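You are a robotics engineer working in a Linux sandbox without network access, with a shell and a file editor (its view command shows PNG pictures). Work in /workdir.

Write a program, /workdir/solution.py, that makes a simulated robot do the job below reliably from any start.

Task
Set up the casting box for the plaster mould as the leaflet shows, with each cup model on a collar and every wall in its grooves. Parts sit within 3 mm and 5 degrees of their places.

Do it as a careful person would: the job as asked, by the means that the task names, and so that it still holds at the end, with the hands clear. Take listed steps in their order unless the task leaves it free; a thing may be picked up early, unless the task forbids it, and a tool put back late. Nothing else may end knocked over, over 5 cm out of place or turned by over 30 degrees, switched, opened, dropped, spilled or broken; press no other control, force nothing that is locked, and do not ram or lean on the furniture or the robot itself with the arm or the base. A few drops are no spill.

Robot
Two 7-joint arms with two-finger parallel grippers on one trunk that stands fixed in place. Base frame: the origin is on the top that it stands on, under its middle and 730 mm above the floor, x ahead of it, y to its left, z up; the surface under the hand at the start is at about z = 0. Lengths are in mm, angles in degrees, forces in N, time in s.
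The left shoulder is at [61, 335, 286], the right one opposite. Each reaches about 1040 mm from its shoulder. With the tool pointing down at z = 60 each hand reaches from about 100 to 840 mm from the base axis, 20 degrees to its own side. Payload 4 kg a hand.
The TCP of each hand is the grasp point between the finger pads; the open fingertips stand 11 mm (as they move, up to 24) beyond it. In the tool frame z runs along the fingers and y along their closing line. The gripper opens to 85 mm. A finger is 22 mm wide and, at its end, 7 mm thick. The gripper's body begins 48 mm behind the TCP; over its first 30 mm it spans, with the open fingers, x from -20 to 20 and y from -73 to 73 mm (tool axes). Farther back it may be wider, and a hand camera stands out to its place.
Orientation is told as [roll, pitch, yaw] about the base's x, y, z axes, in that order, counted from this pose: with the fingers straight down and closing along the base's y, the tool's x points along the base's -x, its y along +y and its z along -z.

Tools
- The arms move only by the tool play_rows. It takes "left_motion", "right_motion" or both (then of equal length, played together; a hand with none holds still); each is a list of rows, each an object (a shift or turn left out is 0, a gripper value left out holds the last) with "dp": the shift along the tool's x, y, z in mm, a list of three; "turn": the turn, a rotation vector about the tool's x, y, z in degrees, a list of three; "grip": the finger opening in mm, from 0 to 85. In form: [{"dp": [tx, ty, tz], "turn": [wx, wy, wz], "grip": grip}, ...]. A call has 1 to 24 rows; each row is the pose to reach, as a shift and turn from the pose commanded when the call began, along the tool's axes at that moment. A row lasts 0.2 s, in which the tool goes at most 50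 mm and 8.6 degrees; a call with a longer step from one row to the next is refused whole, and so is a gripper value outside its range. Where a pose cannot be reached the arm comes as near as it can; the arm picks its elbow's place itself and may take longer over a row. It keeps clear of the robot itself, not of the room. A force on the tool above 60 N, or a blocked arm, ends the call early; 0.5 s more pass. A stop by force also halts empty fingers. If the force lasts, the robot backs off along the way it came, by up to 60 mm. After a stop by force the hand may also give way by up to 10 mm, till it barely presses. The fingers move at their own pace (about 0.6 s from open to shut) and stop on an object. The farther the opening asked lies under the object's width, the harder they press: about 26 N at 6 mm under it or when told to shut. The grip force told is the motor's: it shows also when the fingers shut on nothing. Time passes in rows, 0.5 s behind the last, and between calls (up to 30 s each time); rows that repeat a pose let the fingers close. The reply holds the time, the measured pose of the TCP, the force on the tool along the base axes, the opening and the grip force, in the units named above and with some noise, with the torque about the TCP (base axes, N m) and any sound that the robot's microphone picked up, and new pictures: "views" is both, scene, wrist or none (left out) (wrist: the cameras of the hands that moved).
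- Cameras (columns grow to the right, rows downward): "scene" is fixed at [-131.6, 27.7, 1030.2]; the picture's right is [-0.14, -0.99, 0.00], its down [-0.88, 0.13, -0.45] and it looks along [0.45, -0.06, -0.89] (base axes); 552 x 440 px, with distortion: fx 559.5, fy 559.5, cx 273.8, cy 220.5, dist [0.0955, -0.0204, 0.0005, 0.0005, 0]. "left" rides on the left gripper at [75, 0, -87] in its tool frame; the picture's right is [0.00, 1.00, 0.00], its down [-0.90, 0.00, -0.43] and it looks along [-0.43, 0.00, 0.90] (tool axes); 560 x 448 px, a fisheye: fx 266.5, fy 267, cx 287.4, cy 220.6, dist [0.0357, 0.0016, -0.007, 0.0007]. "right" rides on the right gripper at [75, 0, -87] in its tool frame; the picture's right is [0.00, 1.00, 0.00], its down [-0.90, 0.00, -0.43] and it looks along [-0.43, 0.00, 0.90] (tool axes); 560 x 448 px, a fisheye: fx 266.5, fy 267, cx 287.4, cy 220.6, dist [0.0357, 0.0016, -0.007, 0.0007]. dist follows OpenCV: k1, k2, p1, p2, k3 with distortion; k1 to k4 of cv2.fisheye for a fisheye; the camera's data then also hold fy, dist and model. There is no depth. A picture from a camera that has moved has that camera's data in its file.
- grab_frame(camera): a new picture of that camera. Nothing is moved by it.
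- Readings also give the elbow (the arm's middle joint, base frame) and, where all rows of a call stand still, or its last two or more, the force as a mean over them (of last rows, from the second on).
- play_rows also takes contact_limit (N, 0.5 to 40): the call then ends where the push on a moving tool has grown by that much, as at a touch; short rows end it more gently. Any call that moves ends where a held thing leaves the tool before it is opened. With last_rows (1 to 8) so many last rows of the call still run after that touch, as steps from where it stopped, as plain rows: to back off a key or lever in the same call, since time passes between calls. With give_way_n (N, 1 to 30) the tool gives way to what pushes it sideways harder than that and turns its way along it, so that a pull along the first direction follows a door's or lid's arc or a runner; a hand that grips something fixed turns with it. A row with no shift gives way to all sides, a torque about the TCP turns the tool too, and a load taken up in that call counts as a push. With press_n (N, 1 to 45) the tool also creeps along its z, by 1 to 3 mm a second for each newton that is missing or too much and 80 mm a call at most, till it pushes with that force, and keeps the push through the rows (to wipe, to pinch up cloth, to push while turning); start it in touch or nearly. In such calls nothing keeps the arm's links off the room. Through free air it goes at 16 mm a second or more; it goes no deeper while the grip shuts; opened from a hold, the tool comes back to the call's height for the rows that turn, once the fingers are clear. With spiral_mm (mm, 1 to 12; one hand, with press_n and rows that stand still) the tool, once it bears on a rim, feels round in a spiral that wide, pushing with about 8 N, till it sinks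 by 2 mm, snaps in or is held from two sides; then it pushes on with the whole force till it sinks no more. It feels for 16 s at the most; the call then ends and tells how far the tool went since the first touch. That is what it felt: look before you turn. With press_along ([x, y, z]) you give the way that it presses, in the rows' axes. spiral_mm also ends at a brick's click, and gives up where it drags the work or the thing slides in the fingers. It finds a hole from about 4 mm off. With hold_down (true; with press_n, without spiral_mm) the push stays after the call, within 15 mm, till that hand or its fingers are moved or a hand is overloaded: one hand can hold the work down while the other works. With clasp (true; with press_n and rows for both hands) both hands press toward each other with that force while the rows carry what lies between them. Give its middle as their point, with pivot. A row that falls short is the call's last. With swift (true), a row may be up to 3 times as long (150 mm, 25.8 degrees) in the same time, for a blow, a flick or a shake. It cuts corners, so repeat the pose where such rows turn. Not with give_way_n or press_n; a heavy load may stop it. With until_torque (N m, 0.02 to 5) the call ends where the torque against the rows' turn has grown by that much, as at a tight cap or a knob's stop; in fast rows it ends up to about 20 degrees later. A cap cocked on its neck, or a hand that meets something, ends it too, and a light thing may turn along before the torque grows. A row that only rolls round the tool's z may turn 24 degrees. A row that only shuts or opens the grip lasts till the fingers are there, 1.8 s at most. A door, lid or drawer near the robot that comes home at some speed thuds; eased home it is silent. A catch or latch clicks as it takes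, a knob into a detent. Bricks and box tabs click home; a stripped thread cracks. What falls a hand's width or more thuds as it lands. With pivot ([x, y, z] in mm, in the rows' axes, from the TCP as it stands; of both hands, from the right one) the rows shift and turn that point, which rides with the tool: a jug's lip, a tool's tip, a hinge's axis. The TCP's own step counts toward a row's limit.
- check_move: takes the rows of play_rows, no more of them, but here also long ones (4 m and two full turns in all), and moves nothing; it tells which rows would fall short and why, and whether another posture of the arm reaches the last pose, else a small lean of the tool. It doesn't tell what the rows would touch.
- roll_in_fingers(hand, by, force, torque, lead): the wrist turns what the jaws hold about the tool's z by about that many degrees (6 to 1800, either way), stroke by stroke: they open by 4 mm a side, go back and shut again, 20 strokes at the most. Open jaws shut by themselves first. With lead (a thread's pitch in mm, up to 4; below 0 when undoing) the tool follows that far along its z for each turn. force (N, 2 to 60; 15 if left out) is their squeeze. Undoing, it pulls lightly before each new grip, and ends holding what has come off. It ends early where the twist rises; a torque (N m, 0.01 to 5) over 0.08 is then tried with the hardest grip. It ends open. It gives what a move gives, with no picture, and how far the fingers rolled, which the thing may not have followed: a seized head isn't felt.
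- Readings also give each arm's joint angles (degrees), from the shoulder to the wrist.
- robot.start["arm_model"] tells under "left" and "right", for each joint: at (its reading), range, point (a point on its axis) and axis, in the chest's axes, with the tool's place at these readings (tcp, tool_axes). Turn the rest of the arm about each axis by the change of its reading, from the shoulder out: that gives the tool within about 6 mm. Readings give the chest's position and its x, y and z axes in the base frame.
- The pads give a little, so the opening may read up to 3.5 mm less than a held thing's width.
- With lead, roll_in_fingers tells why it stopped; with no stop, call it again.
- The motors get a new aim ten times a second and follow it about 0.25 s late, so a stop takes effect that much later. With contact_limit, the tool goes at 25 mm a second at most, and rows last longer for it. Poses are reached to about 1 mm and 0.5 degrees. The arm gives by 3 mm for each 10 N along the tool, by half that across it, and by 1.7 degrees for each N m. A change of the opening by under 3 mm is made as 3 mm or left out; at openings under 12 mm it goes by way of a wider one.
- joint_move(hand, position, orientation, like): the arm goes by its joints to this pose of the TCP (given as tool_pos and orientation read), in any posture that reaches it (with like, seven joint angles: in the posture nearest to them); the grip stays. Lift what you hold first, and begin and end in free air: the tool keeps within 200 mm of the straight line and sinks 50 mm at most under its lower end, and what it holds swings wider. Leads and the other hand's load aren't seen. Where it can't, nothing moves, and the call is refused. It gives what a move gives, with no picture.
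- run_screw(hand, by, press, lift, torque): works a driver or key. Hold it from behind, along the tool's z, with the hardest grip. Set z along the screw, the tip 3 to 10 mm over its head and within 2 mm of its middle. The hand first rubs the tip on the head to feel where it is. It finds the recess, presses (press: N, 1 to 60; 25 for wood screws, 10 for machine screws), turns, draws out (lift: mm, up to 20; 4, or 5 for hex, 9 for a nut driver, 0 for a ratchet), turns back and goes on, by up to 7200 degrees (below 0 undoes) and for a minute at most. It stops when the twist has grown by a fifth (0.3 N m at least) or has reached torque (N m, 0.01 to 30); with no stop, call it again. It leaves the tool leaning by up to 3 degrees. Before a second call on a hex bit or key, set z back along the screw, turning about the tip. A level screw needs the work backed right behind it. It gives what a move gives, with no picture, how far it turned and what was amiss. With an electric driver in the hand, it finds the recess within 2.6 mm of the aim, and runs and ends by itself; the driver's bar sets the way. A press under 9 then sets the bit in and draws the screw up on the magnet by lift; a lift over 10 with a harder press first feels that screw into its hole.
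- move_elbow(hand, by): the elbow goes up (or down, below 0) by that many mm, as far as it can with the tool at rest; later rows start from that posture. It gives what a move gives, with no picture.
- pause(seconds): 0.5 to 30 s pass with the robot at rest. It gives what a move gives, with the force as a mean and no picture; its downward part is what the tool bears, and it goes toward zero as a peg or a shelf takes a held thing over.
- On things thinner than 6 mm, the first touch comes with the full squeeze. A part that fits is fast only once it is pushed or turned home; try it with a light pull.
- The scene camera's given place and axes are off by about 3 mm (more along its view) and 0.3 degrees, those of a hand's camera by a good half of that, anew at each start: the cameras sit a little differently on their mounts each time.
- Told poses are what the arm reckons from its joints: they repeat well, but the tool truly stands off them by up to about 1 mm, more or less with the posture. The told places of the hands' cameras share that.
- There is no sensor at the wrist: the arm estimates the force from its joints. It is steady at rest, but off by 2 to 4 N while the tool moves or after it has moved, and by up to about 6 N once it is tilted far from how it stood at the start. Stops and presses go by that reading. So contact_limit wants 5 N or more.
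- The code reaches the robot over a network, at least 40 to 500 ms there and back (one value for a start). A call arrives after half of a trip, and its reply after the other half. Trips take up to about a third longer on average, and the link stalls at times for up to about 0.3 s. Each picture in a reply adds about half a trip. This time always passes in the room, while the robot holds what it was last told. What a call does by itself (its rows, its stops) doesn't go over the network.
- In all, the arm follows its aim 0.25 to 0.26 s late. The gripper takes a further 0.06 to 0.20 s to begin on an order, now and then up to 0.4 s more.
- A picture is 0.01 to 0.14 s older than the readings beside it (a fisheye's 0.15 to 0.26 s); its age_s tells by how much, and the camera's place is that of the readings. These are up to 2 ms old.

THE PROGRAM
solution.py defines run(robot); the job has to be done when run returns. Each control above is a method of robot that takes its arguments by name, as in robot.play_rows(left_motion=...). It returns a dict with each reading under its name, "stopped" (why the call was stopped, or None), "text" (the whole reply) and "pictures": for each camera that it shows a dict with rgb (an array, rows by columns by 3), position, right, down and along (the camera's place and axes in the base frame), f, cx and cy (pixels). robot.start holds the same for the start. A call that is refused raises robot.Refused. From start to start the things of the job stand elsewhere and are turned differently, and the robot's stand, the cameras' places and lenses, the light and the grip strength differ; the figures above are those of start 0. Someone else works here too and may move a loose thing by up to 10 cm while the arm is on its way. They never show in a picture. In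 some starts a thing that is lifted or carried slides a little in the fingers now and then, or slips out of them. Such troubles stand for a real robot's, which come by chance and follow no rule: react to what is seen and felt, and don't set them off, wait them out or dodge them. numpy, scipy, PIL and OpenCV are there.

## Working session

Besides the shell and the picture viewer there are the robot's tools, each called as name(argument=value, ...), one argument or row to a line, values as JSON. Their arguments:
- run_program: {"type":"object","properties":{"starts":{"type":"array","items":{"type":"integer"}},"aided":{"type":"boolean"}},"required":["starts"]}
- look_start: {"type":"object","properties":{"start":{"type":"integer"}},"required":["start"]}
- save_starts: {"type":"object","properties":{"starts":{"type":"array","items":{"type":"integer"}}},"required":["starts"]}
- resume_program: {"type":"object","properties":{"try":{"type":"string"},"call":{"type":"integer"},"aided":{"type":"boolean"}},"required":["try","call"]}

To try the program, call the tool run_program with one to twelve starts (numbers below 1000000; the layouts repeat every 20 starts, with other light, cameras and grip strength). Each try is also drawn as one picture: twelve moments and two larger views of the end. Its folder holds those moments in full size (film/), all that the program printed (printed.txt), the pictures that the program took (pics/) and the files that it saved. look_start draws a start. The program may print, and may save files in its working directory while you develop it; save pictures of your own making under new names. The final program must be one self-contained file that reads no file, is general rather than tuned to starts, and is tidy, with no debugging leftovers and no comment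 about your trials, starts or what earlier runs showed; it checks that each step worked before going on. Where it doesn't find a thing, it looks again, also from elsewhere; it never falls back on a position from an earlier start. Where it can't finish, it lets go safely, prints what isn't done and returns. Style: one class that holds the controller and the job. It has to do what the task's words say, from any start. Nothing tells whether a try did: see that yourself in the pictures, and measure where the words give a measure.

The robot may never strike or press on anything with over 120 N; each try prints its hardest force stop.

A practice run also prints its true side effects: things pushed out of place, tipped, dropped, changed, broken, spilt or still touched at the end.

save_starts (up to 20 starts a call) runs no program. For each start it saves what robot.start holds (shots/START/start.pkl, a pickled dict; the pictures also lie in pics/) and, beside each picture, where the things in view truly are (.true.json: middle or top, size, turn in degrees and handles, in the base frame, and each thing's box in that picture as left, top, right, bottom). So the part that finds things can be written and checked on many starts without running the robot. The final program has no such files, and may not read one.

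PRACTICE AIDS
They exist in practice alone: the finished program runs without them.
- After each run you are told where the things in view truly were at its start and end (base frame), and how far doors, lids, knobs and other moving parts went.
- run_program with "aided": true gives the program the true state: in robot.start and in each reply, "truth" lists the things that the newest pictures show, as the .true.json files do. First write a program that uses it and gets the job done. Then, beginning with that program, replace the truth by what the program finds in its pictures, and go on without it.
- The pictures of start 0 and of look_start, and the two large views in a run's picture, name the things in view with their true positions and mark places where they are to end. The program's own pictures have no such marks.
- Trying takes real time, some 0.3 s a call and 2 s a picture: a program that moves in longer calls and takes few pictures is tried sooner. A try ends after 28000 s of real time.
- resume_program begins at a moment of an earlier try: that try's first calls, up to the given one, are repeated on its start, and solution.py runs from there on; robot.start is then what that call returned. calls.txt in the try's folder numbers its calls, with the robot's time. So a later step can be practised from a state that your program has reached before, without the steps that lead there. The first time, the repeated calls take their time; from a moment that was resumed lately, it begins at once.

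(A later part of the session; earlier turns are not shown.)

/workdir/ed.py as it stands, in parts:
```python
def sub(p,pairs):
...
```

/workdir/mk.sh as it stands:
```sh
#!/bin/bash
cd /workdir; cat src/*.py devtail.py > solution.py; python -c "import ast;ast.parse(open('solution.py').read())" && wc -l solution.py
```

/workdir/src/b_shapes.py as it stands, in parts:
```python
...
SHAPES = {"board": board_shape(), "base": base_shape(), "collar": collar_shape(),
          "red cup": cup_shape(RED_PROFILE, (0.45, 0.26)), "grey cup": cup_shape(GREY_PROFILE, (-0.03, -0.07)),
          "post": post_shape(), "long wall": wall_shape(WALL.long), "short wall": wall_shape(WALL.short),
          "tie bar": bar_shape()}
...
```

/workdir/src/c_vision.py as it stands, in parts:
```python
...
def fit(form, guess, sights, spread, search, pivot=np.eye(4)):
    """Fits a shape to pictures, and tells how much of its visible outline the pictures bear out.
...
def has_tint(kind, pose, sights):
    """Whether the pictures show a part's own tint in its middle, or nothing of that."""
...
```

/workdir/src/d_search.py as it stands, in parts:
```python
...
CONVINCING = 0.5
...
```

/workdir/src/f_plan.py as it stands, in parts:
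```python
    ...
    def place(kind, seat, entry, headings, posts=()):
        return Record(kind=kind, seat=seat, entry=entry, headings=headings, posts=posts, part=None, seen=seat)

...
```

```bash
cd /workdir && cat src/c_vision.py src/d_search.py
```

```text
# ---------------------------------------------------------------- pictures

CHANNELS = np.array([[0.33, 0.34, 0.33], [1.0, -1.0, 0.0], [0.5, 0.5, -1.0]], np.float32)
FIELD = np.radians(59.0)


def told_camera(picture):
    pose = shift(*picture["position"])
    u, _, vt = np.linalg.svd(np.column_stack([picture["right"], picture["down"], picture["along"]]))
    pose[:3, :3] = u @ vt
    return pose


def make_view(picture, tool, opening, mount):
    """A hand camera's picture. The mount is the camera's pose in the tool frame, and is shared by its views.

    The gripper's body, at the bottom of the picture, serves as the grey that tints are counted from.
    """
    rgb = np.asarray(picture["rgb"], np.float32)
    tints = -np.diff(np.log(cv2.GaussianBlur(rgb, (0, 0), 1.0) + 6.0), axis=2)
    rows, columns = rgb.shape[:2]
    grey = np.median(tints[rows * 9 // 10:, columns * 2 // 5:columns * 3 // 5], axis=(0, 1))
    return Record(tool=tool, opening=opening, mount=mount, channels=rgb @ CHANNELS.T, tints=tints - grey,
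                  size=np.array([columns, rows]), focal=np.array([picture["f"], picture["fy"]]),
                  centre=np.array([picture["cx"], picture["cy"]]), lens=np.asarray(picture["dist"], float)[:4],
                  field=None, levels={})


def camera_of(view):
    return view.tool @ view.mount


def project(view, points):
    """The pixels of points in a fisheye picture, and which of them lie in its field."""
    local = carry(inverse(camera_of(view)), points)
    across = np.hypot(local[..., 0], local[..., 1]) + 1e-9
    angle = np.arctan2(across, local[..., 2])
    radius = angle * np.polyval([*view.lens[::-1], 1.0], angle ** 2)
    pixels = local[..., :2] * (radius / across)[..., None] * view.focal + view.centre
    return pixels, (angle < FIELD) & (pixels > 3).all(axis=-1) & (pixels < view.size - 4).all(axis=-1)


def sample(image, pixels):
    pixels = pixels.astype(np.float32)
    return cv2.remap(image, pixels[..., 0], pixels[..., 1], cv2.INTER_LINEAR, borderMode=cv2.BORDER_REPLICATE)


def unblocked(view, points, blockers, margin):
    """Which points are not hidden by the (pose, solid) blockers."""
    eye = camera_of(view)[:3, 3]
    free = np.ones(len(points), bool)
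    rays = unit(points - eye)
    for pose, body in blockers:
        toward = carry(pose, body.middle) - eye
        near = free & (np.linalg.norm(np.cross(rays, toward), axis=1) < body.radius + abs(margin))
        if near.any():
            back = inverse(pose)
            free[near] = ~crosses(body, carry(back, points[near]), carry(back, eye), margin)
    return free


def sight(view, blockers=(), frame=np.eye(4)):
    """A view, the frame that a part is fixed in while it is taken, and what may hide the part."""
    return view, frame, [(view.tool, body) for body in hand_shape(round(view.opening)).jaws] + list(blockers)


def outline(form, eye):
    """Points on a shape's edges and contours as seen from the eye, and their directions across them."""
    points = form.edges[:, :3]
    across = unit(np.cross(form.edges[:, 3:], points - eye))
    x, y, radius, z, outward, upward = form.flanks.T
    distance = np.hypot(eye[0] - x, eye[1] - y) + 1e-9
    cos = (outward * radius - upward * (eye[2] - z)) / (outward * distance + 1e-9)
    seen = np.abs(cos) < 0.98
    for side in (-1, 1):
        angle = np.arctan2(eye[1] - y, eye[0] - x) + side * np.arccos(np.clip(cos, -1, 1))
        c, s = np.cos(angle), np.sin(angle)
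        points = np.vstack([points, np.column_stack([x + radius * c, y + radius * s, z])[seen]])
        across = np.vstack([across, np.column_stack([outward * c, outward * s, upward])[seen]])
    return points, across


def find_edges(view, form, pose, blockers, reach):
    """Looks across each visible piece of a shape's outline, up to reach pixels, for steps of colour.

    Gives the outline's points, how their pixels move across the outline per mm, and the offsets and weights of the
    three best steps at each.
    """
    eye = camera_of(view)[:3, 3]
    points, across = outline(form, carry(inverse(pose), eye))
    points, across = carry(pose, points), across @ pose[:3, :3].T
    seen = project(view, points)[1]
    seen[seen] = unblocked(view, points[seen], [(pose, body) for body in form.solids], -0.35)
    seen[seen] = unblocked(view, points[seen], blockers, 1.5)
    points, across = points[seen], across[seen]
    if not len(points):
        return Record(points=points, slopes=points, offsets=points, weights=points)
    pixels = project(view, points)[0]
    along = unit(project(view, points + 0.1 * np.cross(across, unit(points - eye)))[0] - pixels)
    normal = np.column_stack([-along[:, 1], along[:, 0]])
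    slopes = across * ((project(view, points + 0.1 * across)[0] - pixels) * normal).sum(axis=1)[:, None] / 0.1
    steps = np.arange(-reach - 2, reach + 2.1, 0.5)
    track = pixels[:, None] + steps[None, :, None] * normal[:, None]
    colours = sum(sample(view.channels, track + side * along[:, None]) for side in (-1, 0, 1)) / 3
    change = np.linalg.norm(gaussian_filter1d(colours, 1.6, axis=1, order=1, mode="nearest"), axis=2) * 2
    before, here, after = change[:, :-2], change[:, 1:-1], change[:, 2:]
    peak = (here > before) & (here >= after) & (np.abs(steps[1:-1]) <= reach)
    offsets = steps[1:-1] + 0.25 * (before - after) / np.minimum(before - 2 * here + after, -1e-6)
    faint = 1.0 + 0.02 * colours[:, 1:-1, 0]
    weights = peak * here ** 2 / (here ** 2 + faint ** 2) * np.sqrt(here / (here.max(axis=1, keepdims=True) + 1e-6))
    best = np.argsort(-weights, axis=1)[:, :3]
    return Record(points=points, slopes=slopes, offsets=np.take_along_axis(offsets, best, 1),
                  weights=np.take_along_axis(weights, best, 1))


def steps_of(found):
    return np.vstack([edges.offsets for edges in found]), np.vstack([edges.weights for edges in found])


def jacobian(edges, frame):
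    """How the edges move in the picture when their points are nudged along the axes of a frame."""
    slopes = edges.slopes @ frame[:3, :3]
    return np.hstack([slopes, np.radians(np.cross(carry(inverse(frame), edges.points), slopes))])


def matches(offsets, weights, predicted, tolerance):
    """For each point the step that agrees best with its predicted offset, and how well it does."""
    agreement = weights * np.exp(-0.5 * ((offsets - predicted[..., None]) / tolerance) ** 2)
    best = agreement.argmax(axis=-1)[..., None]
    chosen = np.take_along_axis(np.broadcast_to(offsets, agreement.shape), best, -1)
    return chosen[..., 0], np.take_along_axis(agreement, best, -1)[..., 0]


def solve(rows, offsets, weights, step, prior, spread, tolerances):
    """Robust least squares for the step that takes the edges to the steps of colour, held by a prior."""
    stiffness = np.diag(1.0 / np.asarray(spread, float) ** 2)
    for tolerance in tolerances:
        for _ in range(3):
            chosen, trust = matches(offsets, weights, rows @ step, tolerance)
            weighted = rows.T * trust / max(1.0, tolerance ** 2)
            step = np.linalg.solve(weighted @ rows + stiffness, weighted @ chosen + stiffness @ prior)
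    return step


def best_trial(rows, offsets, weights, search):
    """Of a grid of steps, as wide as the search, the one that the most edges agree with."""
    some = slice(None, None, 1 + len(rows) // 300)
    counts = np.minimum(6, np.ceil(search * np.percentile(np.abs(rows), 90, axis=0) / 2.0)).astype(int)
    trials = np.array(list(product(*[np.arange(-n, n + 1) * wide / max(n, 1) for wide, n in zip(search, counts)])))
    return trials[matches(offsets[some], weights[some], trials @ rows[some].T, 1.8)[1].sum(axis=1).argmax()]


def descend(form, guess, sights, spread, search, pivot):
    """Takes a guess to the best of the trial steps, and from there to the nearest edges in the pictures."""
    pose, body = guess, form.solids[0]
    scale = max(view.focal[0] / np.linalg.norm(carry(frame @ guess, body.middle) - camera_of(view)[:3, 3])
                for view, frame, _ in sights)
    widest = 1.2 * scale * (search[:3].max() + np.radians(search[3:].max()) * body.radius)
    for stage, tolerances in enumerate(((2.5, 1.8, 1.2), (1.5, 1.0, 0.8), (0.8, 0.7))):
        reach = (4 + min(28, round(widest)), 4, 3)[stage]
        found = [find_edges(view, form, frame @ pose, blockers, reach) for view, frame, blockers in sights]
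        rows = np.vstack([jacobian(edges, frame @ pose @ pivot) for edges, (_, frame, _) in zip(found, sights)])
        offsets, weights = steps_of(found)
        if len(rows) < 12:
            return Record(pose=guess, support=0.0, count=len(rows))
        step = best_trial(rows, offsets, weights, search) if stage == 0 else np.zeros(6)
        step = solve(rows, offsets, weights, step, step_between(pose @ pivot, guess @ pivot), spread, tolerances)
        pose = nudged(pose @ pivot, step) @ inverse(pivot)
    return Record(pose=pose, support=matches(offsets, weights, rows @ step, 1.0)[1].mean(), count=len(rows))


def fit(form, guess, sights, spread, search, pivot=np.eye(4)):
    """Fits a shape to pictures, and tells how much of its visible outline the pictures bear out.

    Spread and search are shifts and turns along the axes of the pivot, a frame on the part: how far the guess may be
    off, and how far to try. A fit close to the guess wins unless a farther one is clearly better.
    """
    near, far = (descend(form, guess, sights, spread, wide * np.array(search, float), pivot) for wide in (0, 1))
    return far if far.support > near.support + 0.03 else near


def has_tint(kind, pose, sights):
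    """Whether the pictures show a part's own tint in its middle, or nothing of that."""
    form, tints = SHAPES[kind], []
    middle = form.solids[0].middle
    for view, frame, blockers in sights:
        points = carry(frame @ pose, middle + 0.65 * (form.skin[::1 + len(form.skin) // 150] - middle))
        pixels, seen = project(view, points)
        seen[seen] = unblocked(view, points[seen], blockers, 1.5)
        tints.append(sample(view.tints, pixels[None])[0, seen])
    tints = np.vstack(tints)
    return not len(tints) or np.linalg.norm(np.median(tints, axis=0) - form.tint) < 1.25 * form.leeway


def locate_camera(views):
    """Corrects the place of the views' shared mount by where they show the wide open finger pads."""
    mount, told = views[0].mount, views[0].mount.copy()
    for stage, tolerances in enumerate(((2, 1.5), (1.5, 1), (1, 0.8))):
        found = [find_edges(view, pads_shape(view.opening), view.tool, [], 4 if stage else 14) for view in views]
        rows = np.vstack([-jacobian(edges, camera_of(view)) for edges, view in zip(found, views)])
        offsets, weights = steps_of(found)
        step = np.zeros(6) if stage else best_trial(rows, offsets, weights, np.array([5, 5, 6, 0, 0, 0]))
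        mount[:] = nudged(mount, solve(rows, offsets, weights, step, step_between(mount, told),
                                       (2, 2, 2, 0.03, 0.03, 0.08), tolerances))


def aim_camera(views, guess):
    """Turns the views' shared mount until they agree on the pose of the base, with the pads kept where they show."""
    mount, before, base = views[0].mount, views[0].mount.copy(), guess
    for stage, tolerances in enumerate(((3, 2), (1.5, 1), (1, 0.8))):
        near = [find_edges(view, pads_shape(view.opening), view.tool, [], 4) for view in views]
        far = [find_edges(view, SHAPES["base"], base, sight(view)[2], 4 if stage else 7) for view in views]
        rows = np.vstack([np.hstack([-jacobian(edges, camera_of(view)), on_base * jacobian(edges, base)])
                          for on_base, found in enumerate((near, far)) for edges, view in zip(found, views)])
        prior = np.r_[step_between(mount, before), step_between(base, guess)]
        step = solve(rows, *steps_of(near + far), np.zeros(12), prior,
                     (2, 2, 2, 0.12, 0.12, 0.12, 4, 4, 1, 0.3, 0.3, 2), tolerances)
        mount[:], base = nudged(mount, step[:6]), nudged(base, step[6:])
    for view in views:
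        view.levels.clear()


# ---------------------------------------------------------------- searching the table

CELL = 2.0
GRID = np.stack(np.meshgrid(np.arange(30, 600, CELL), np.arange(-640, 640, CELL), indexing="ij"), -1)
CONVINCING = 0.5
DOUBTFUL = 0.4


def open_field(view):
    """The part of a picture that the hand's own jaws leave free."""
    field = np.ones(view.size[::-1], np.float32)
    for body in hand_shape(round(view.opening)).jaws:
        pixels = project(view, carry(view.tool, skin(body, 10.0)))[0]
        cv2.fillConvexPoly(field, cv2.convexHull(pixels.round().astype(np.int32)), 0.0)
    return cv2.erode(field, np.ones((11, 11), np.uint8))


def level_map(view, z):
    """A picture laid flat on the level z: its edges as doubled angles, its tints, and how well it sees each cell."""
    if z not in view.levels:
        if view.field is None:
            view.field = open_field(view)
        points = np.dstack([GRID, np.full(GRID.shape[:2], z)]).astype(np.float32)
        pixels, seen = project(view, points)
        rays = camera_of(view)[:3, 3] - points
        sharpness = (rays[..., 2] / np.linalg.norm(rays, axis=2)) ** 4
        channels = cv2.GaussianBlur(sample(cv2.GaussianBlur(view.channels, (0, 0), 0.8), pixels), (0, 0), 0.6)
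        dx, dy = np.gradient(channels, axis=(0, 1))
        xx, xy, yy = (dx * dx).sum(axis=2), (dx * dy).sum(axis=2), (dy * dy).sum(axis=2)
        edges = np.dstack([xx - yy, 2 * xy]) / (xx + yy + (1.0 + 0.025 * channels[..., 0]) ** 2)[..., None]
        layers = np.dstack([edges, sample(view.tints, pixels), seen * sample(view.field, pixels) * sharpness])
        view.levels[z] = layers.astype(np.float16)
    return view.levels[z].astype(np.float32)


def edge_map(views, z, form):
    """The edges on the level z that border on a shape's tint, as the mean over the views."""
    total, weight = 0.0, 0.03
    for view in views:
        layers = level_map(view, z)
        likeness = np.exp(-((layers[..., 2:4] - form.tint) ** 2).sum(axis=2) / form.leeway ** 2).astype(np.float32)
        total = total + layers[..., :2] * (cv2.dilate(likeness, np.ones((5, 5), np.uint8)) * layers[..., 4])[..., None]
        weight = weight + layers[..., 4]
    return total / weight[..., None]


def stencil(samples, half):
    """Samples of level edges, drawn as the doubled angles of their normals."""
    layers = np.zeros((2 * half + 1, 2 * half + 1, 2), np.float32)
    doubled = -np.column_stack([samples[:, 3] ** 2 - samples[:, 4] ** 2, 2 * samples[:, 3] * samples[:, 4]])
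    cells = samples[:, :2] / CELL + half
    for corner in product((0, 1), repeat=2):
        index = np.floor(cells).astype(int) + corner
        np.add.at(layers, tuple(index.T), doubled * (1 - np.abs(cells - index)).prod(axis=1)[:, None])
    return layers


def proposals(kind, views, floor, allowed, count, headings=None):
    """The upright poses on a floor, in the allowed cells, at which the views best show a part's girth."""
    form = SHAPES[kind]
    half = int(np.linalg.norm(form.girth[:, :2], axis=1).max() / CELL) + 2
    maps = {z: edge_map(views, floor + z, form) for z in np.unique(form.girth[:, 2])}
    if headings is None:
        headings = np.arange(0, form.period or 1, np.degrees(1.8 / half))
    scores, yaws = np.zeros(GRID.shape[:2]), np.zeros(GRID.shape[:2])
    for heading in headings:
        samples = np.hstack([carry(turn(z=heading), form.girth[:, :3]), carry(turn(z=heading), form.girth[:, 3:])])
        stencils = {z: stencil(samples[form.girth[:, 2] == z], half) for z in maps}
        score = sum(cv2.filter2D(maps[z][..., k], -1, stencils[z][..., k], borderType=cv2.BORDER_CONSTANT)
                    for z in maps for k in (0, 1)) * allowed / len(samples)
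        yaws[score > scores] = heading
        scores = np.maximum(scores, score)
    poses = []
    while len(poses) < count and scores.max() > 0.08:
        cell = np.unravel_index(scores.argmax(), scores.shape)
        poses.append(shift(*GRID[cell], floor) @ turn(z=yaws[cell]))
        scores[np.linalg.norm(GRID - GRID[cell], axis=2) < 20] = 0
    return poses


def find_board(views):
    for pose in proposals("board", views, 0.0, True, 1, np.arange(81, 99.1, 0.75)):
        return pose
    raise RuntimeError("the board is not to be seen")


def board_edge(board, points):
    """How far points lie beyond the board's nearest edge, and the way out over that edge."""
    local = (points - board[:2, 3]) @ board[:2, :2]
    beyond = np.abs(local) - (BOARD.length / 2, BOARD.width / 2)
    nearest = beyond == beyond.max(axis=-1, keepdims=True)
    return beyond.max(axis=-1), unit(nearest * np.sign(local)) @ board[:2, :2].T


def stances(kind, pose, board):
    """The ways in which a part may stand about there, each with how loosely it is to be fitted."""
    level = (4, 4, 0.3, 0.1, 0.1, 3)
    if kind == "post":
        return [(pose @ turn(z=yaw), level) for yaw in (0, 90, 180, 270)]
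    if SHAPES[kind].period:
        return [(pose, {"base": (4, 4, 1, 1, 1, 3), "tie bar": level}.get(kind, (4, 4, 0.3, 1, 0.1, 3)))]
    if pose[2, 3] > BOARD.top + 10:
        return [(pose, (4, 4, 2, 2, 2, 1))]
    (x, y), radius = pose[:2, 3], np.abs(SHAPES[kind].girth[:, 0]).max()
    beyond, outward = board_edge(board, pose[:2, 3])
    found = [(shift(x, y, z), level) for z, borne in ((BOARD.top, beyond < 6), (0, beyond > radius - 8)) if borne]
    if -12 < beyond < radius + 6:
        slope = BOARD.top / (radius + np.clip(beyond, 2, radius))
        heading = turn(z=np.degrees(np.arctan2(outward[1], outward[0])))
        found.append((shift(x, y, radius * slope) @ heading @ turn(y=np.degrees(np.arcsin(slope))), (5, 5, 1, 2, 4, 1)))
    return found


def aligned(kind, pose, like):
    """The pose, for a round part turned about its axis to the heading of the other one."""
    return pose if SHAPES[kind].period else pose @ turn(z=yaw_of(inverse(pose) @ like))


def sights_of(kind, pose, views, blockers):
    """The sights of the views that have a part near their middle, the nearest first."""
    middle = carry(pose, SHAPES[kind].solids[0].middle)
    near = [view for view in views if project(view, middle)[1]]
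    near.sort(key=lambda view: np.linalg.norm(camera_of(view)[:3, 3] - middle))
    return [sight(view, blockers) for view in near[:4]]


def identify(kind, guesses, views, blockers, search):
    """The best fit from the (pose, spread) guesses; None where the views don't show that place."""
    sights = sights_of(kind, guesses[0][0], views, blockers)
    if not sights:
        return None
    search = (search, search, 0, 0, 0, 0)
    best = max((fit(SHAPES[kind], pose, sights, spread, search) for pose, spread in guesses), key=lambda found: found.support)
    if not has_tint(kind, best.pose, sights):
        best.support = 0.0
    return best if best.count >= 30 else None


def free_cells(blockers):
    """The cells that lie clear of the (pose, solid) blockers."""
    free = np.ones(GRID.shape[:2], np.uint8)
    for pose, body in blockers:
        cells = (carry(pose, body.corners)[:, :2] - GRID[0, 0]) / CELL
        cv2.fillConvexPoly(free, cv2.convexHull(cells[:, ::-1].round().astype(np.int32)), 0)
    return cv2.erode(free, np.ones((3, 3), np.uint8)) > 0


def discover(kind, count, views, board, blockers):
    """The poses of up to so many parts of a kind that the views show beside the blockers."""
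    beyond = board_edge(board, GRID)[0]
    allowed = free_cells(blockers) & (GRID[..., 0] < board[0, 3] + BOARD.width / 2)
    floors = [(BOARD.top + HOLDER.floor * ("wall" in kind), beyond < 15)]
    if kind != "base" and "wall" not in kind:
        floors.append((0.0, beyond >= 15))
    fits = [identify(kind, stances(kind, pose, board), views, blockers, 6)
            for floor, cells in floors for pose in proposals(kind, views, floor, allowed & cells, count + 2)]
    poses = []
    for found in sorted(filter(None, fits), key=lambda found: -found.support):
        apart = all(np.linalg.norm(found.pose[:2, 3] - pose[:2, 3]) > 24 for pose in poses)
        if found.support > CONVINCING and apart:
            poses.append(found.pose)
    return poses[:count]


def stained_end_first(base, views):
    """The base's ends differ by their plaster stains alone; its x is taken to point to the more stained pin."""
    rings = [np.vstack([circle(radius, BASE.top, 40, side * BASE.pin_x)[:, :3] for radius in (16, 22, 28)])
             for side in (-1, 1)]
    points = carry(base, np.vstack(rings))
    paleness = np.ones(len(points))
    for view, _, blockers in sights_of("base", base, views, []):
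        pixels, seen = project(view, points)
        seen &= unblocked(view, points, blockers, 2)
        paleness[seen] = np.minimum(paleness, sample(view.tints, pixels[None])[0, :, 0])[seen]
    rear, front = np.minimum(paleness, 0).reshape(2, -1).mean(axis=1)
    DEBUG("stains", rear, front)
    return base if front > rear else base @ turn(z=180)
```

```bash
cd /workdir && cat src/e_arm.py src/f_plan.py; cat ed.py dev.py show.py pic.py
```

```text
# ---------------------------------------------------------------- the arms and the room

WRIST = 310.0
TABLE = box((-200, 900), (-900, 900), (-30, 0))
MAST = [revolved(((53, 0), (53, 85))), box((-70, 84), (-28, 28), (78, 105)), revolved(((22, 100), (22, 1000)), 5),
        box((-600, 0), (-15, 15), (0, 1000))]
ARM_FOOT = [revolved(((61, 0), (61, 210))), revolved(((61, 200), (72, 240), (72, 340)))]
HOLDER_BAY = box(*HOLDER.bay)
BOARD_AND_MARGIN = box((-423, 423), (-153, 153), (-12, BOARD.top))
SHELF = box((55, 400), (-900, 900), (616, 1000), [(-1, 0, -0.4), (-1, 0, -1), (-0.4, 0, -1)])
BRACKETS = [box((55, 400), ys, (592, 1000), [(-1, 0, -1)]) for ys in ((-900, -420), (420, 900))]
LEAFLET = solid([(x, y, z) for x, z in ((160, 0), (310, 265), (400, 265), (400, 0)) for y in (-250, 250)])
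IDLE_HAND = box((-70, 105), (-85, 85), (-350, 25))


def make_arm(start, hand):
    model = start["arm_model"][hand]
    chest, tool = shift(*start["chest position"]), shift(*model["tcp"])
    chest[:3, :3], tool[:3, :3] = np.transpose(start["chest axes"]), np.transpose(model["tool_axes"])
    return Record(at=np.array(model["at"]), points=carry(chest, model["point"]), limits=np.array(model["range"]),
                  axes=unit(np.array(model["axis"]) @ chest[:3, :3].T), tool=chest @ tool)


def forward(arm, angles):
    """The tool's pose at these joint angles, and a point and the axis of each joint."""
    pose, points, axes = np.eye(4), [], []
    for point, axis, angle in zip(arm.points, arm.axes, angles - arm.at):
        points.append(carry(pose, point))
        axes.append(pose[:3, :3] @ axis)
        joint = turn(*(axis * angle))
        joint[:3, 3] = point - joint[:3, :3] @ point
        pose = pose @ joint
    return pose @ arm.tool, np.array(points), np.array(axes)


def reach(arm, goal, angles, free):
    """The joint angles near the given ones that take the tool to the goal by the free joints, or None."""
    angles = np.array(angles, float)
    for _ in range(20):
        tool, points, axes = forward(arm, angles)
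        error = np.r_[goal[:3, 3] - tool[:3, 3], WRIST * np.radians(rotation_of(goal @ inverse(tool)))]
        if np.linalg.norm(error) < 0.3:
            angles[6] = (angles[6] + 180) % 360 - 180
            return angles if ((angles > arm.limits[:, 0] + 3) & (angles < arm.limits[:, 1] - 3)).all() else None
        rates = np.hstack([np.cross(axes, tool[:3, 3] - points), WRIST * axes]).T[:, free]
        step = np.degrees(np.linalg.solve(rates.T @ rates + 25 * np.eye(len(free)), rates.T @ error))
        angles[free] += step * min(1.0, 25 / np.abs(step).max())
    return None


def elbow_up(arm, goal, swivel):
    """The joint angles that reach the goal with the elbow up and swivelled so far, or None."""
    toward = carry(goal, (0, 0, -WRIST)) - arm.points[1]
    angles = np.array([arm.axes[0, 2] * np.degrees(np.arctan2(toward[1], toward[0])), 20, swivel, 110, 0, 50, 0])
    tool, _, axes = forward(arm, angles)
    angles[6] = yaw_of(inverse(tool) @ goal) * np.sign(axes[6] @ tool[:3, 2])
    angles = reach(arm, goal, angles, [0, 1, 3, 4, 5, 6])
    return angles if angles is not None and angles[5] > 10 and abs(angles[4]) < 100 else None


def link_clearances(arm, angles, obstacles):
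    """How far the upper arm, the forearm and the wrist keep from each of the obstacles."""
    tool, points, axes = forward(arm, angles)
    upper_arm = np.vstack([np.linspace(points[2], points[3], 6), points[3] + np.outer((-40, -20, 25), axes[3])])
    links = ((upper_arm, 59), (np.linspace(points[3], points[5], 14), 47),
             (np.linspace(points[5], carry(tool, (0, 0, -200)), 6), 49))
    return np.min([clearances(line, obstacles, radius + 30) - radius for line, radius in links], axis=0)


def follow(arm, angles, path, obstacles):
    """The joint angles while the tool slides along a path; None where a link would come close to an obstacle."""
    passed = [angles]
    for start, end in zip(path[:1] + path, path):
        for share in np.linspace(0, 1, int(np.linalg.norm((end - start)[:3, 3]) / 35) + 2)[1:]:
            passed.append(reach(arm, between(start, end, share), passed[-1], list(range(7))))
            if passed[-1] is None or link_clearances(arm, passed[-1], obstacles).min() < 8:
                return None
    return passed


def join(start, end, is_clear):
    """Grows a tree of clear legs from each end, and gives the joint angles along the first path that joins them."""
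    def nearest(tree, angles):
        return min(tree, key=lambda path: np.linalg.norm(path[-1] - angles))

    if is_clear(start, end):
        return [start, end]
    chance, trees = np.random.default_rng(0), ([[start]], [[end]])
    for attempt in range(1500):
        side = attempt % 2
        aim = start + chance.uniform(-0.1, 1.1) * (end - start) + chance.normal(0, 8 + attempt / 25, 7)
        path = nearest(trees[side], aim)
        step = path[-1] + (aim - path[-1]) * min(1.0, chance.uniform(8, 40) / np.abs(aim - path[-1]).max())
        if is_clear(path[-1], step):
            trees[side].append(path + [step])
            other = nearest(trees[1 - side], step)
            if is_clear(step, other[-1]):
                return (path + [step] + other[::-1])[::1 - 2 * side]
    return None


def route(start, end, margins):
    """The joint angles to pass through so that the margins, a function of them, hold up on the way; or None.

    A margin that is short at one of the ends has to grow with the distance from that end.
    """
    shortfalls = [margins(angles) - 2 for angles in (start, end)]

    def holds(angles):
        needed = [short + 1.5 * np.abs(angles - at)[:6].max() for short, at in zip(shortfalls, (start, end))]
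        return (margins(angles) >= np.min(needed, axis=0, initial=0.0)).all()

    def is_clear(here, there):
        passed = np.linspace(there, here, int(np.abs(there - here).max() / 5) + 2, endpoint=False)
        return all(map(holds, [*passed[::4], *np.delete(passed, np.s_[::4], axis=0)]))

    path, way = join(start, end, is_clear), []
    while path and len(path) > 1:
        skip = next((index for index in range(len(path) - 1, 1, -1) if is_clear(path[0], path[index])), 1)
        way += list(np.linspace(path[0], path[skip], int(np.abs(path[skip] - path[0])[:4].max() / 70) + 2)[1:])
        path = path[skip:]
    return way or None


def tool_pose(x, y, z, yaw=0.0, pitch=0.0):
    return shift(x, y, z) @ turn(z=yaw) @ turn(y=pitch) @ TOOL_DOWN


# ---------------------------------------------------------------- grips and places

def grasps(width, low, headings, leans, offsets=(0,), rolls=(0,)):
    """Ways to hold a part, the plainest first, with the fingertips so low on it.

    Each has the tool's pose in the part's frame and the part's grip in the tool's frame. The hand leans in the plane
    of its pads; where it also rolls across that plane, the shutting pads turn the part along.
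    """
    found = []
    for lean, offset, heading, roll in product(leans, offsets, headings, rolls):
        slant, lift = np.sin(np.radians(lean)), (width / 2 + 10) * abs(np.sin(np.radians(roll)))
        pads = turn(z=heading) @ shift(offset, 0, low + 8)
        tool = shift(-8 * slant, 0, 11 * abs(slant) - 8 + lift) @ turn(y=lean) @ TOOL_DOWN @ shift(z=-fingertip(width))
        found.append(Record(tool=pads @ shift(z=-4) @ turn(x=roll) @ shift(z=4) @ tool, grip=inverse(pads @ tool),
                            pads=pads, cost=0.7 * abs(lean) + 0.7 * abs(offset) + 3 * abs(roll),
                            style=(lean, offset, heading * (len(headings) <= 4))))
    return Record(width=width, ways=sorted(found, key=lambda way: way.cost))


ALL_ROUND = range(0, 360, 15)
LEANS = (0, 15, -15, 25, -25, 35, -35, 45, -45)
STEEP_LEANS = LEANS + (55, -55, 65, -65, 72)
OFFSETS = (0, 15, -15, 30, -30)
GRASPS = {"collar": grasps(56, 3, ALL_ROUND, STEEP_LEANS), "red cup": grasps(48, 5, ALL_ROUND, STEEP_LEANS),
          "grey cup": grasps(48, 5, ALL_ROUND, STEEP_LEANS), "post": grasps(26, 64, (0, 90, 180, 270), LEANS),
          "long wall": grasps(6, 54, (0, 180), LEANS, OFFSETS), "short wall": grasps(6, 54, (0, 180), LEANS, OFFSETS),
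          "tie bar": grasps(16, 2.5, (0, 180), LEANS, OFFSETS, (0, 6, -6, 12, -12))}


def make_places():
    """The places on the base, step by step as the leaflet has them.

    Entry is the height above its seat at which a part first meets the box; posts are the corners that it spans.
    """
    def place(kind, seat, entry, headings, posts=()):
        return Record(kind=kind, seat=seat, entry=entry, headings=headings, posts=posts, part=None, seen=seat)

    x, y, collars, post_top = BASE.socket_x, BASE.socket_y, BASE.top + COLLAR.height, BASE.floor + POST.height
    corners = [place("post", shift(a * x, b * y, BASE.floor) @ turn(z=yaw), BASE.top - BASE.floor, (0,))
               for a, b, yaw in ((-1, -1, 0), (1, -1, 90), (1, 1, 180), (-1, 1, 270))]
    sides = [(shift(y=-y), corners[:2]), (shift(y=y), corners[2:])]
    ends = [(shift(x=x) @ turn(z=90), corners[1:3]), (shift(x=-x) @ turn(z=90), corners[::3])]
    return [[place("collar", shift(a * BASE.pin_x, 0, BASE.top), BASE.pin_top - BASE.top, ALL_ROUND) for a in (-1, 1)],
            [place(kind, shift(a * BASE.pin_x, 0, collars), BASE.pin_top - collars, ALL_ROUND)
             for kind, a in (("red cup", -1), ("grey cup", 1))],
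            corners,
            *[[place(kind, seat @ shift(z=BASE.top), post_top - BASE.top, (0, 180), posts) for seat, posts in spans]
              for kind, spans in (("long wall", sides), ("short wall", ends))],
            [place("tie bar", shift(x=np.sign(seat[0, 3]) * -POST.pin, z=post_top) @ seat, POST.pin_top - POST.height,
                   (0, 180), posts) for seat, posts in ends]]


def seat_of(place):
    """A place's seat on the base, moved along with the tops of its posts as they were last seen to stand."""
    if not place.posts:
        return place.seat
    top = (0, 0, POST.height)
    due, seen = (np.array([carry(inverse(place.seat) @ pose, top) for pose in poses]) for poses in
                 ([post.seat for post in place.posts], [post.seen for post in place.posts]))
    x, y, _ = (seen - due).mean(axis=0)
    return place.seat @ shift(x, y) @ turn(z=np.degrees(np.diff(seen[:, 1] - due[:, 1])[0] / np.diff(due[:, 0])[0]))


def misfit(place, seat):
    """By how many mm and degrees a part's seat on the base is off its place."""
    form, relative = SHAPES[place.kind], inverse(place.seat) @ seat
    angle = min(np.linalg.norm(rotation_of(relative @ turn(z=heading))) for heading in place.headings)
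    middle = form.solids[0].middle
    return np.linalg.norm(carry(relative, middle) - middle), angle if form.period else tilt_of(relative)


def squared(grip, planned):
    """A part's pose in the tool frame once the pads have shut on it: they centre it and turn it to their faces."""
    x, _, z, _, pitch, _ = step_between(np.eye(4), grip @ inverse(planned))
    return shift(x, 0, z) @ turn(y=pitch) @ planned
def sub(p,pairs):
    p='/workdir/src/'+p; s=open(p).read()
    for a,b in pairs:
        if isinstance(a,tuple):
            i=s.index(a[0]); j=s.index(a[1],i) if a[1] else len(s); s=s[:i]+b+s[j:]
        else:
            assert a in s,a
            s=s.replace(a,b)
    open(p,'w').write(s)
import sys,pickle,glob,importlib.util,numpy as np,cv2
from cam import sheet,save,truth
np.set_printoptions(precision=2,suppress=True,linewidth=160)
def build(parts='abcdefgh'):
    src=''.join(open(f).read() for f in sorted(glob.glob('/workdir/src/*.py')) if f.split('/')[-1][0] in parts)
    import types; m=types.ModuleType('sol'); exec(compile(src,'sol','exec'),m.__dict__); return m
S=build(); S.NOTE=lambda t:None; S.DEBUG=lambda *a:None
def toolpose(l,h):
    T=np.eye(4); T[:3,:3]=S.Rotation.from_euler('xyz',l[h+'_orientation'],degrees=True).as_matrix(); T=T@S.TOOL_DOWN; T[:3,3]=l[h+'_tool_pos']; return T
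def views(d,mounts=None):
    L=pickle.load(open(d+'/log.pkl','rb')); mounts={} if mounts is None else mounts; out=[]
    for h in S.HANDS: mounts[h]=S.inverse(toolpose(L[0],h))@S.told_camera(L[0]['pictures'][h])
    for n,l in enumerate(L):
        for h,p in l.get('pictures',{}).items():
            if h=='scene' or h+'_orientation' not in l: continue
            v=S.make_view(p,toolpose(l,h),l[h+'_grip_width'],mounts[h]); v.hand=h; v.rgb=p['rgb']; v.tag=l.get('tag',''); v.l=l; v.n=n; out.append(v)
    return out
def overlay(v,items,z=3,pad=20,jaws=False,crop=True,gain=1):
    im=cv2.resize(np.clip(v.rgb*gain,0,255).astype(np.uint8),None,fx=z,fy=z,interpolation=cv2.INTER_CUBIC); allp=[]
    for kind,pose,bl in items:
        e=S.find_edges(v,S.SHAPES[kind],pose,S.sight(v,bl)[2],3)
        if not len(e.points): continue
        px=S.project(v,e.points)[0]; ag=S.matches(e.offsets,e.weights,np.zeros(len(px)),1.0)[1]; allp.append(px)
        for p,a in zip(px,ag): cv2.circle(im,tuple(np.round(((p+.5)*z-.5)*8).astype(int)),8,(0,255,0) if a>0.4 else (255,0,255),-1,cv2.LINE_AA,3)
    if jaws:
        uv=np.stack(np.meshgrid(np.arange(0,560,1.),np.arange(0,448,1.)),-1).reshape(-1,2)
        a=(uv-v.centre)/v.focal; td=np.linalg.norm(a,axis=1)+1e-9; t=td.copy()
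        for _ in range(9): t=td/np.polyval([*v.lens[::-1],1.0],t*t)
        P=S.carry(S.camera_of(v),300*np.column_stack([a/td[:,None]*np.sin(t)[:,None],np.cos(t)]))
        m=(~S.unblocked(v,P,S.sight(v)[2],0)).reshape(448,560).astype(np.uint8)
        cs,_=cv2.findContours(m,cv2.RETR_LIST,cv2.CHAIN_APPROX_NONE); cv2.drawContours(im,[c*z+z//2 for c in cs],-1,(0,255,255),1)
    if crop and allp:
        p=np.vstack(allp); lo=np.maximum(p.min(0)-pad,0).astype(int)*z; hi=(p.max(0)+pad).astype(int)*z; im=im[lo[1]:hi[1],lo[0]:hi[0]]
    return im
def at(x,y,z,yaw=0): return S.shift(x,y,z)@S.turn(z=yaw)
def desc(T): return f'{T[:3,3]} yaw {S.yaw_of(T):.2f} tilt {S.tilt_of(T):.2f}'

def startviews(i):
    s=pickle.load(open(f'/workdir/shots/{i}/start.pkl','rb')); out=[]
    for h in S.HANDS:
        v=S.make_view(s['pictures'][h],toolpose(s,h),85,S.inverse(toolpose(s,h))@S.told_camera(s['pictures'][h])); v.rgb=s['pictures'][h]['rgb']; out.append(v)
    return out

NAME={'base':'casting base','collar':'model collar','red cup':'cup model','grey cup':'cup model','post':'corner post','long wall':'long wall','short wall':'short wall','tie bar':'tie bar'}
def truths(i,kind): return [t for t in truth(i%20) if t['name']==NAME[kind] and (kind[-3:]!='cup' or (t['size'][2]>45)==(kind=='red cup'))]
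from dev import *
d=sys.argv[1]; L=pickle.load(open(glob.glob(f'runs/{d}')[0]+'/log.pkl','rb'))
a,b=(int(sys.argv[2]),int(sys.argv[3])) if len(sys.argv)>3 else (None,None)
n=0
for i,l in enumerate(L):
    name,kw=l['call']; h=kw.get('hand') or ('left' if 'left_motion' in kw else 'right')
    extra=[x for x in l.get('text','').split('\n') if not x.startswith(("hardest","stops so","left_",'right_','chest','time','left j','right j'))]+([l['refused']] if 'refused' in l else [])
    if i and ((a is None and extra) or (a is not None and a<=i<=b)):
        n+=1
        if a is None and n>6: break
        print(i,l["tag"],name[:5],h[0],*([l['time'],l[h+'_tool_pos'],l[h+'_orientation'],'F',l[h+'_wrist_force'],'g',l[h+'_grip_width'],[int(x) for x in l[h+'_joint angles']]] if 'time' in l else []),'pic' if l.get('pictures') else '',' '.join(extra)[:260])
# python pic.py run call [call...]  -> sheet of the wrist pictures of these calls
from dev import *
L=pickle.load(open(glob.glob(f'runs/{sys.argv[1]}')[0]+'/log.pkl','rb')); ims=[]
for c in map(int,sys.argv[2:]):
    for h,p in L[c].get('pictures',{}).items():
        im=np.ascontiguousarray(p['rgb']).copy(); cv2.putText(im,f'{c} {L[c]["tag"]}',(90,20),0,0.6,(255,255,0),2); ims.append(im)
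n=min(len(ims),3); ims+= [ims[0]*0]*(-len(ims)%n)
cv2.imwrite('view/a.png',np.vstack([np.hstack(ims[i:i+n]) for i in range(0,len(ims),n)])[...,::-1])
```

```bash
cd /workdir && python - <<'E'
from ed import sub
sub('d_search.py',[("CONVINCING = 0.5\n","CERTAIN = 0.65\nCONVINCING = 0.5\n"),
('''    """The best fit from the (pose, spread) guesses; None where the views don't show that place."""
''','''    """The best fit from the (pose, spread) guesses; None where the views don't show that place.

    Glare and reflections change a tint, so a wrong one doesn't count against an outline that is certain.
    """
'''),
('''    best = max((fit(SHAPES[kind], pose, sights, spread, search) for pose, spread in guesses), key=lambda found: found.support)
    if not has_tint(kind, best.pose, sights):
        best.support = 0.0
''','''    fits = [fit(SHAPES[kind], pose, sights, spread, search) for pose, spread in guesses]
    best = max(fits, key=lambda found: found.support)
    best.tinted = has_tint(kind, best.pose, sights)
    if not best.tinted and best.support < CERTAIN:
        best.support = 0.0
'''),
("        if found.support > CONVINCING and apart:","        if found.tinted and found.support > CONVINCING and apart:")])
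E
./mk.sh; cat t8.py
```

```text
1592 solution.py
from dev import *
import os
for d in sorted(glob.glob('runs/0*_start*')):
    if int(d[5:8])<int(sys.argv[1]) or not os.path.exists(d+'/log.pkl'): continue
    L=pickle.load(open(d+'/log.pkl','rb'))
    z0=None
    for i,l in enumerate(L):
        if 'time' not in l or i==0 or 'call' not in l: continue
        name,kw=l['call']; h=kw.get('hand') or ('left' if 'left_motion' in kw else 'right')
        if l['tag'].startswith('grip') and not L[i-1]['tag'].startswith('grip'): z0=l[h+'_tool_pos']; t0=l['time']; i0=i
        if l['stopped'] and 'left the tool' in l['stopped']: print(d[5:],i,l['tag'],name,i-i0,(np.array(l[h+'_tool_pos'])-z0).round(),round(l['time']-t0,1),l['stopped'][:20],l.get('sound'),[x for x in l['text'].split('\n') if 'hud' in x or 'heard' in x])
```

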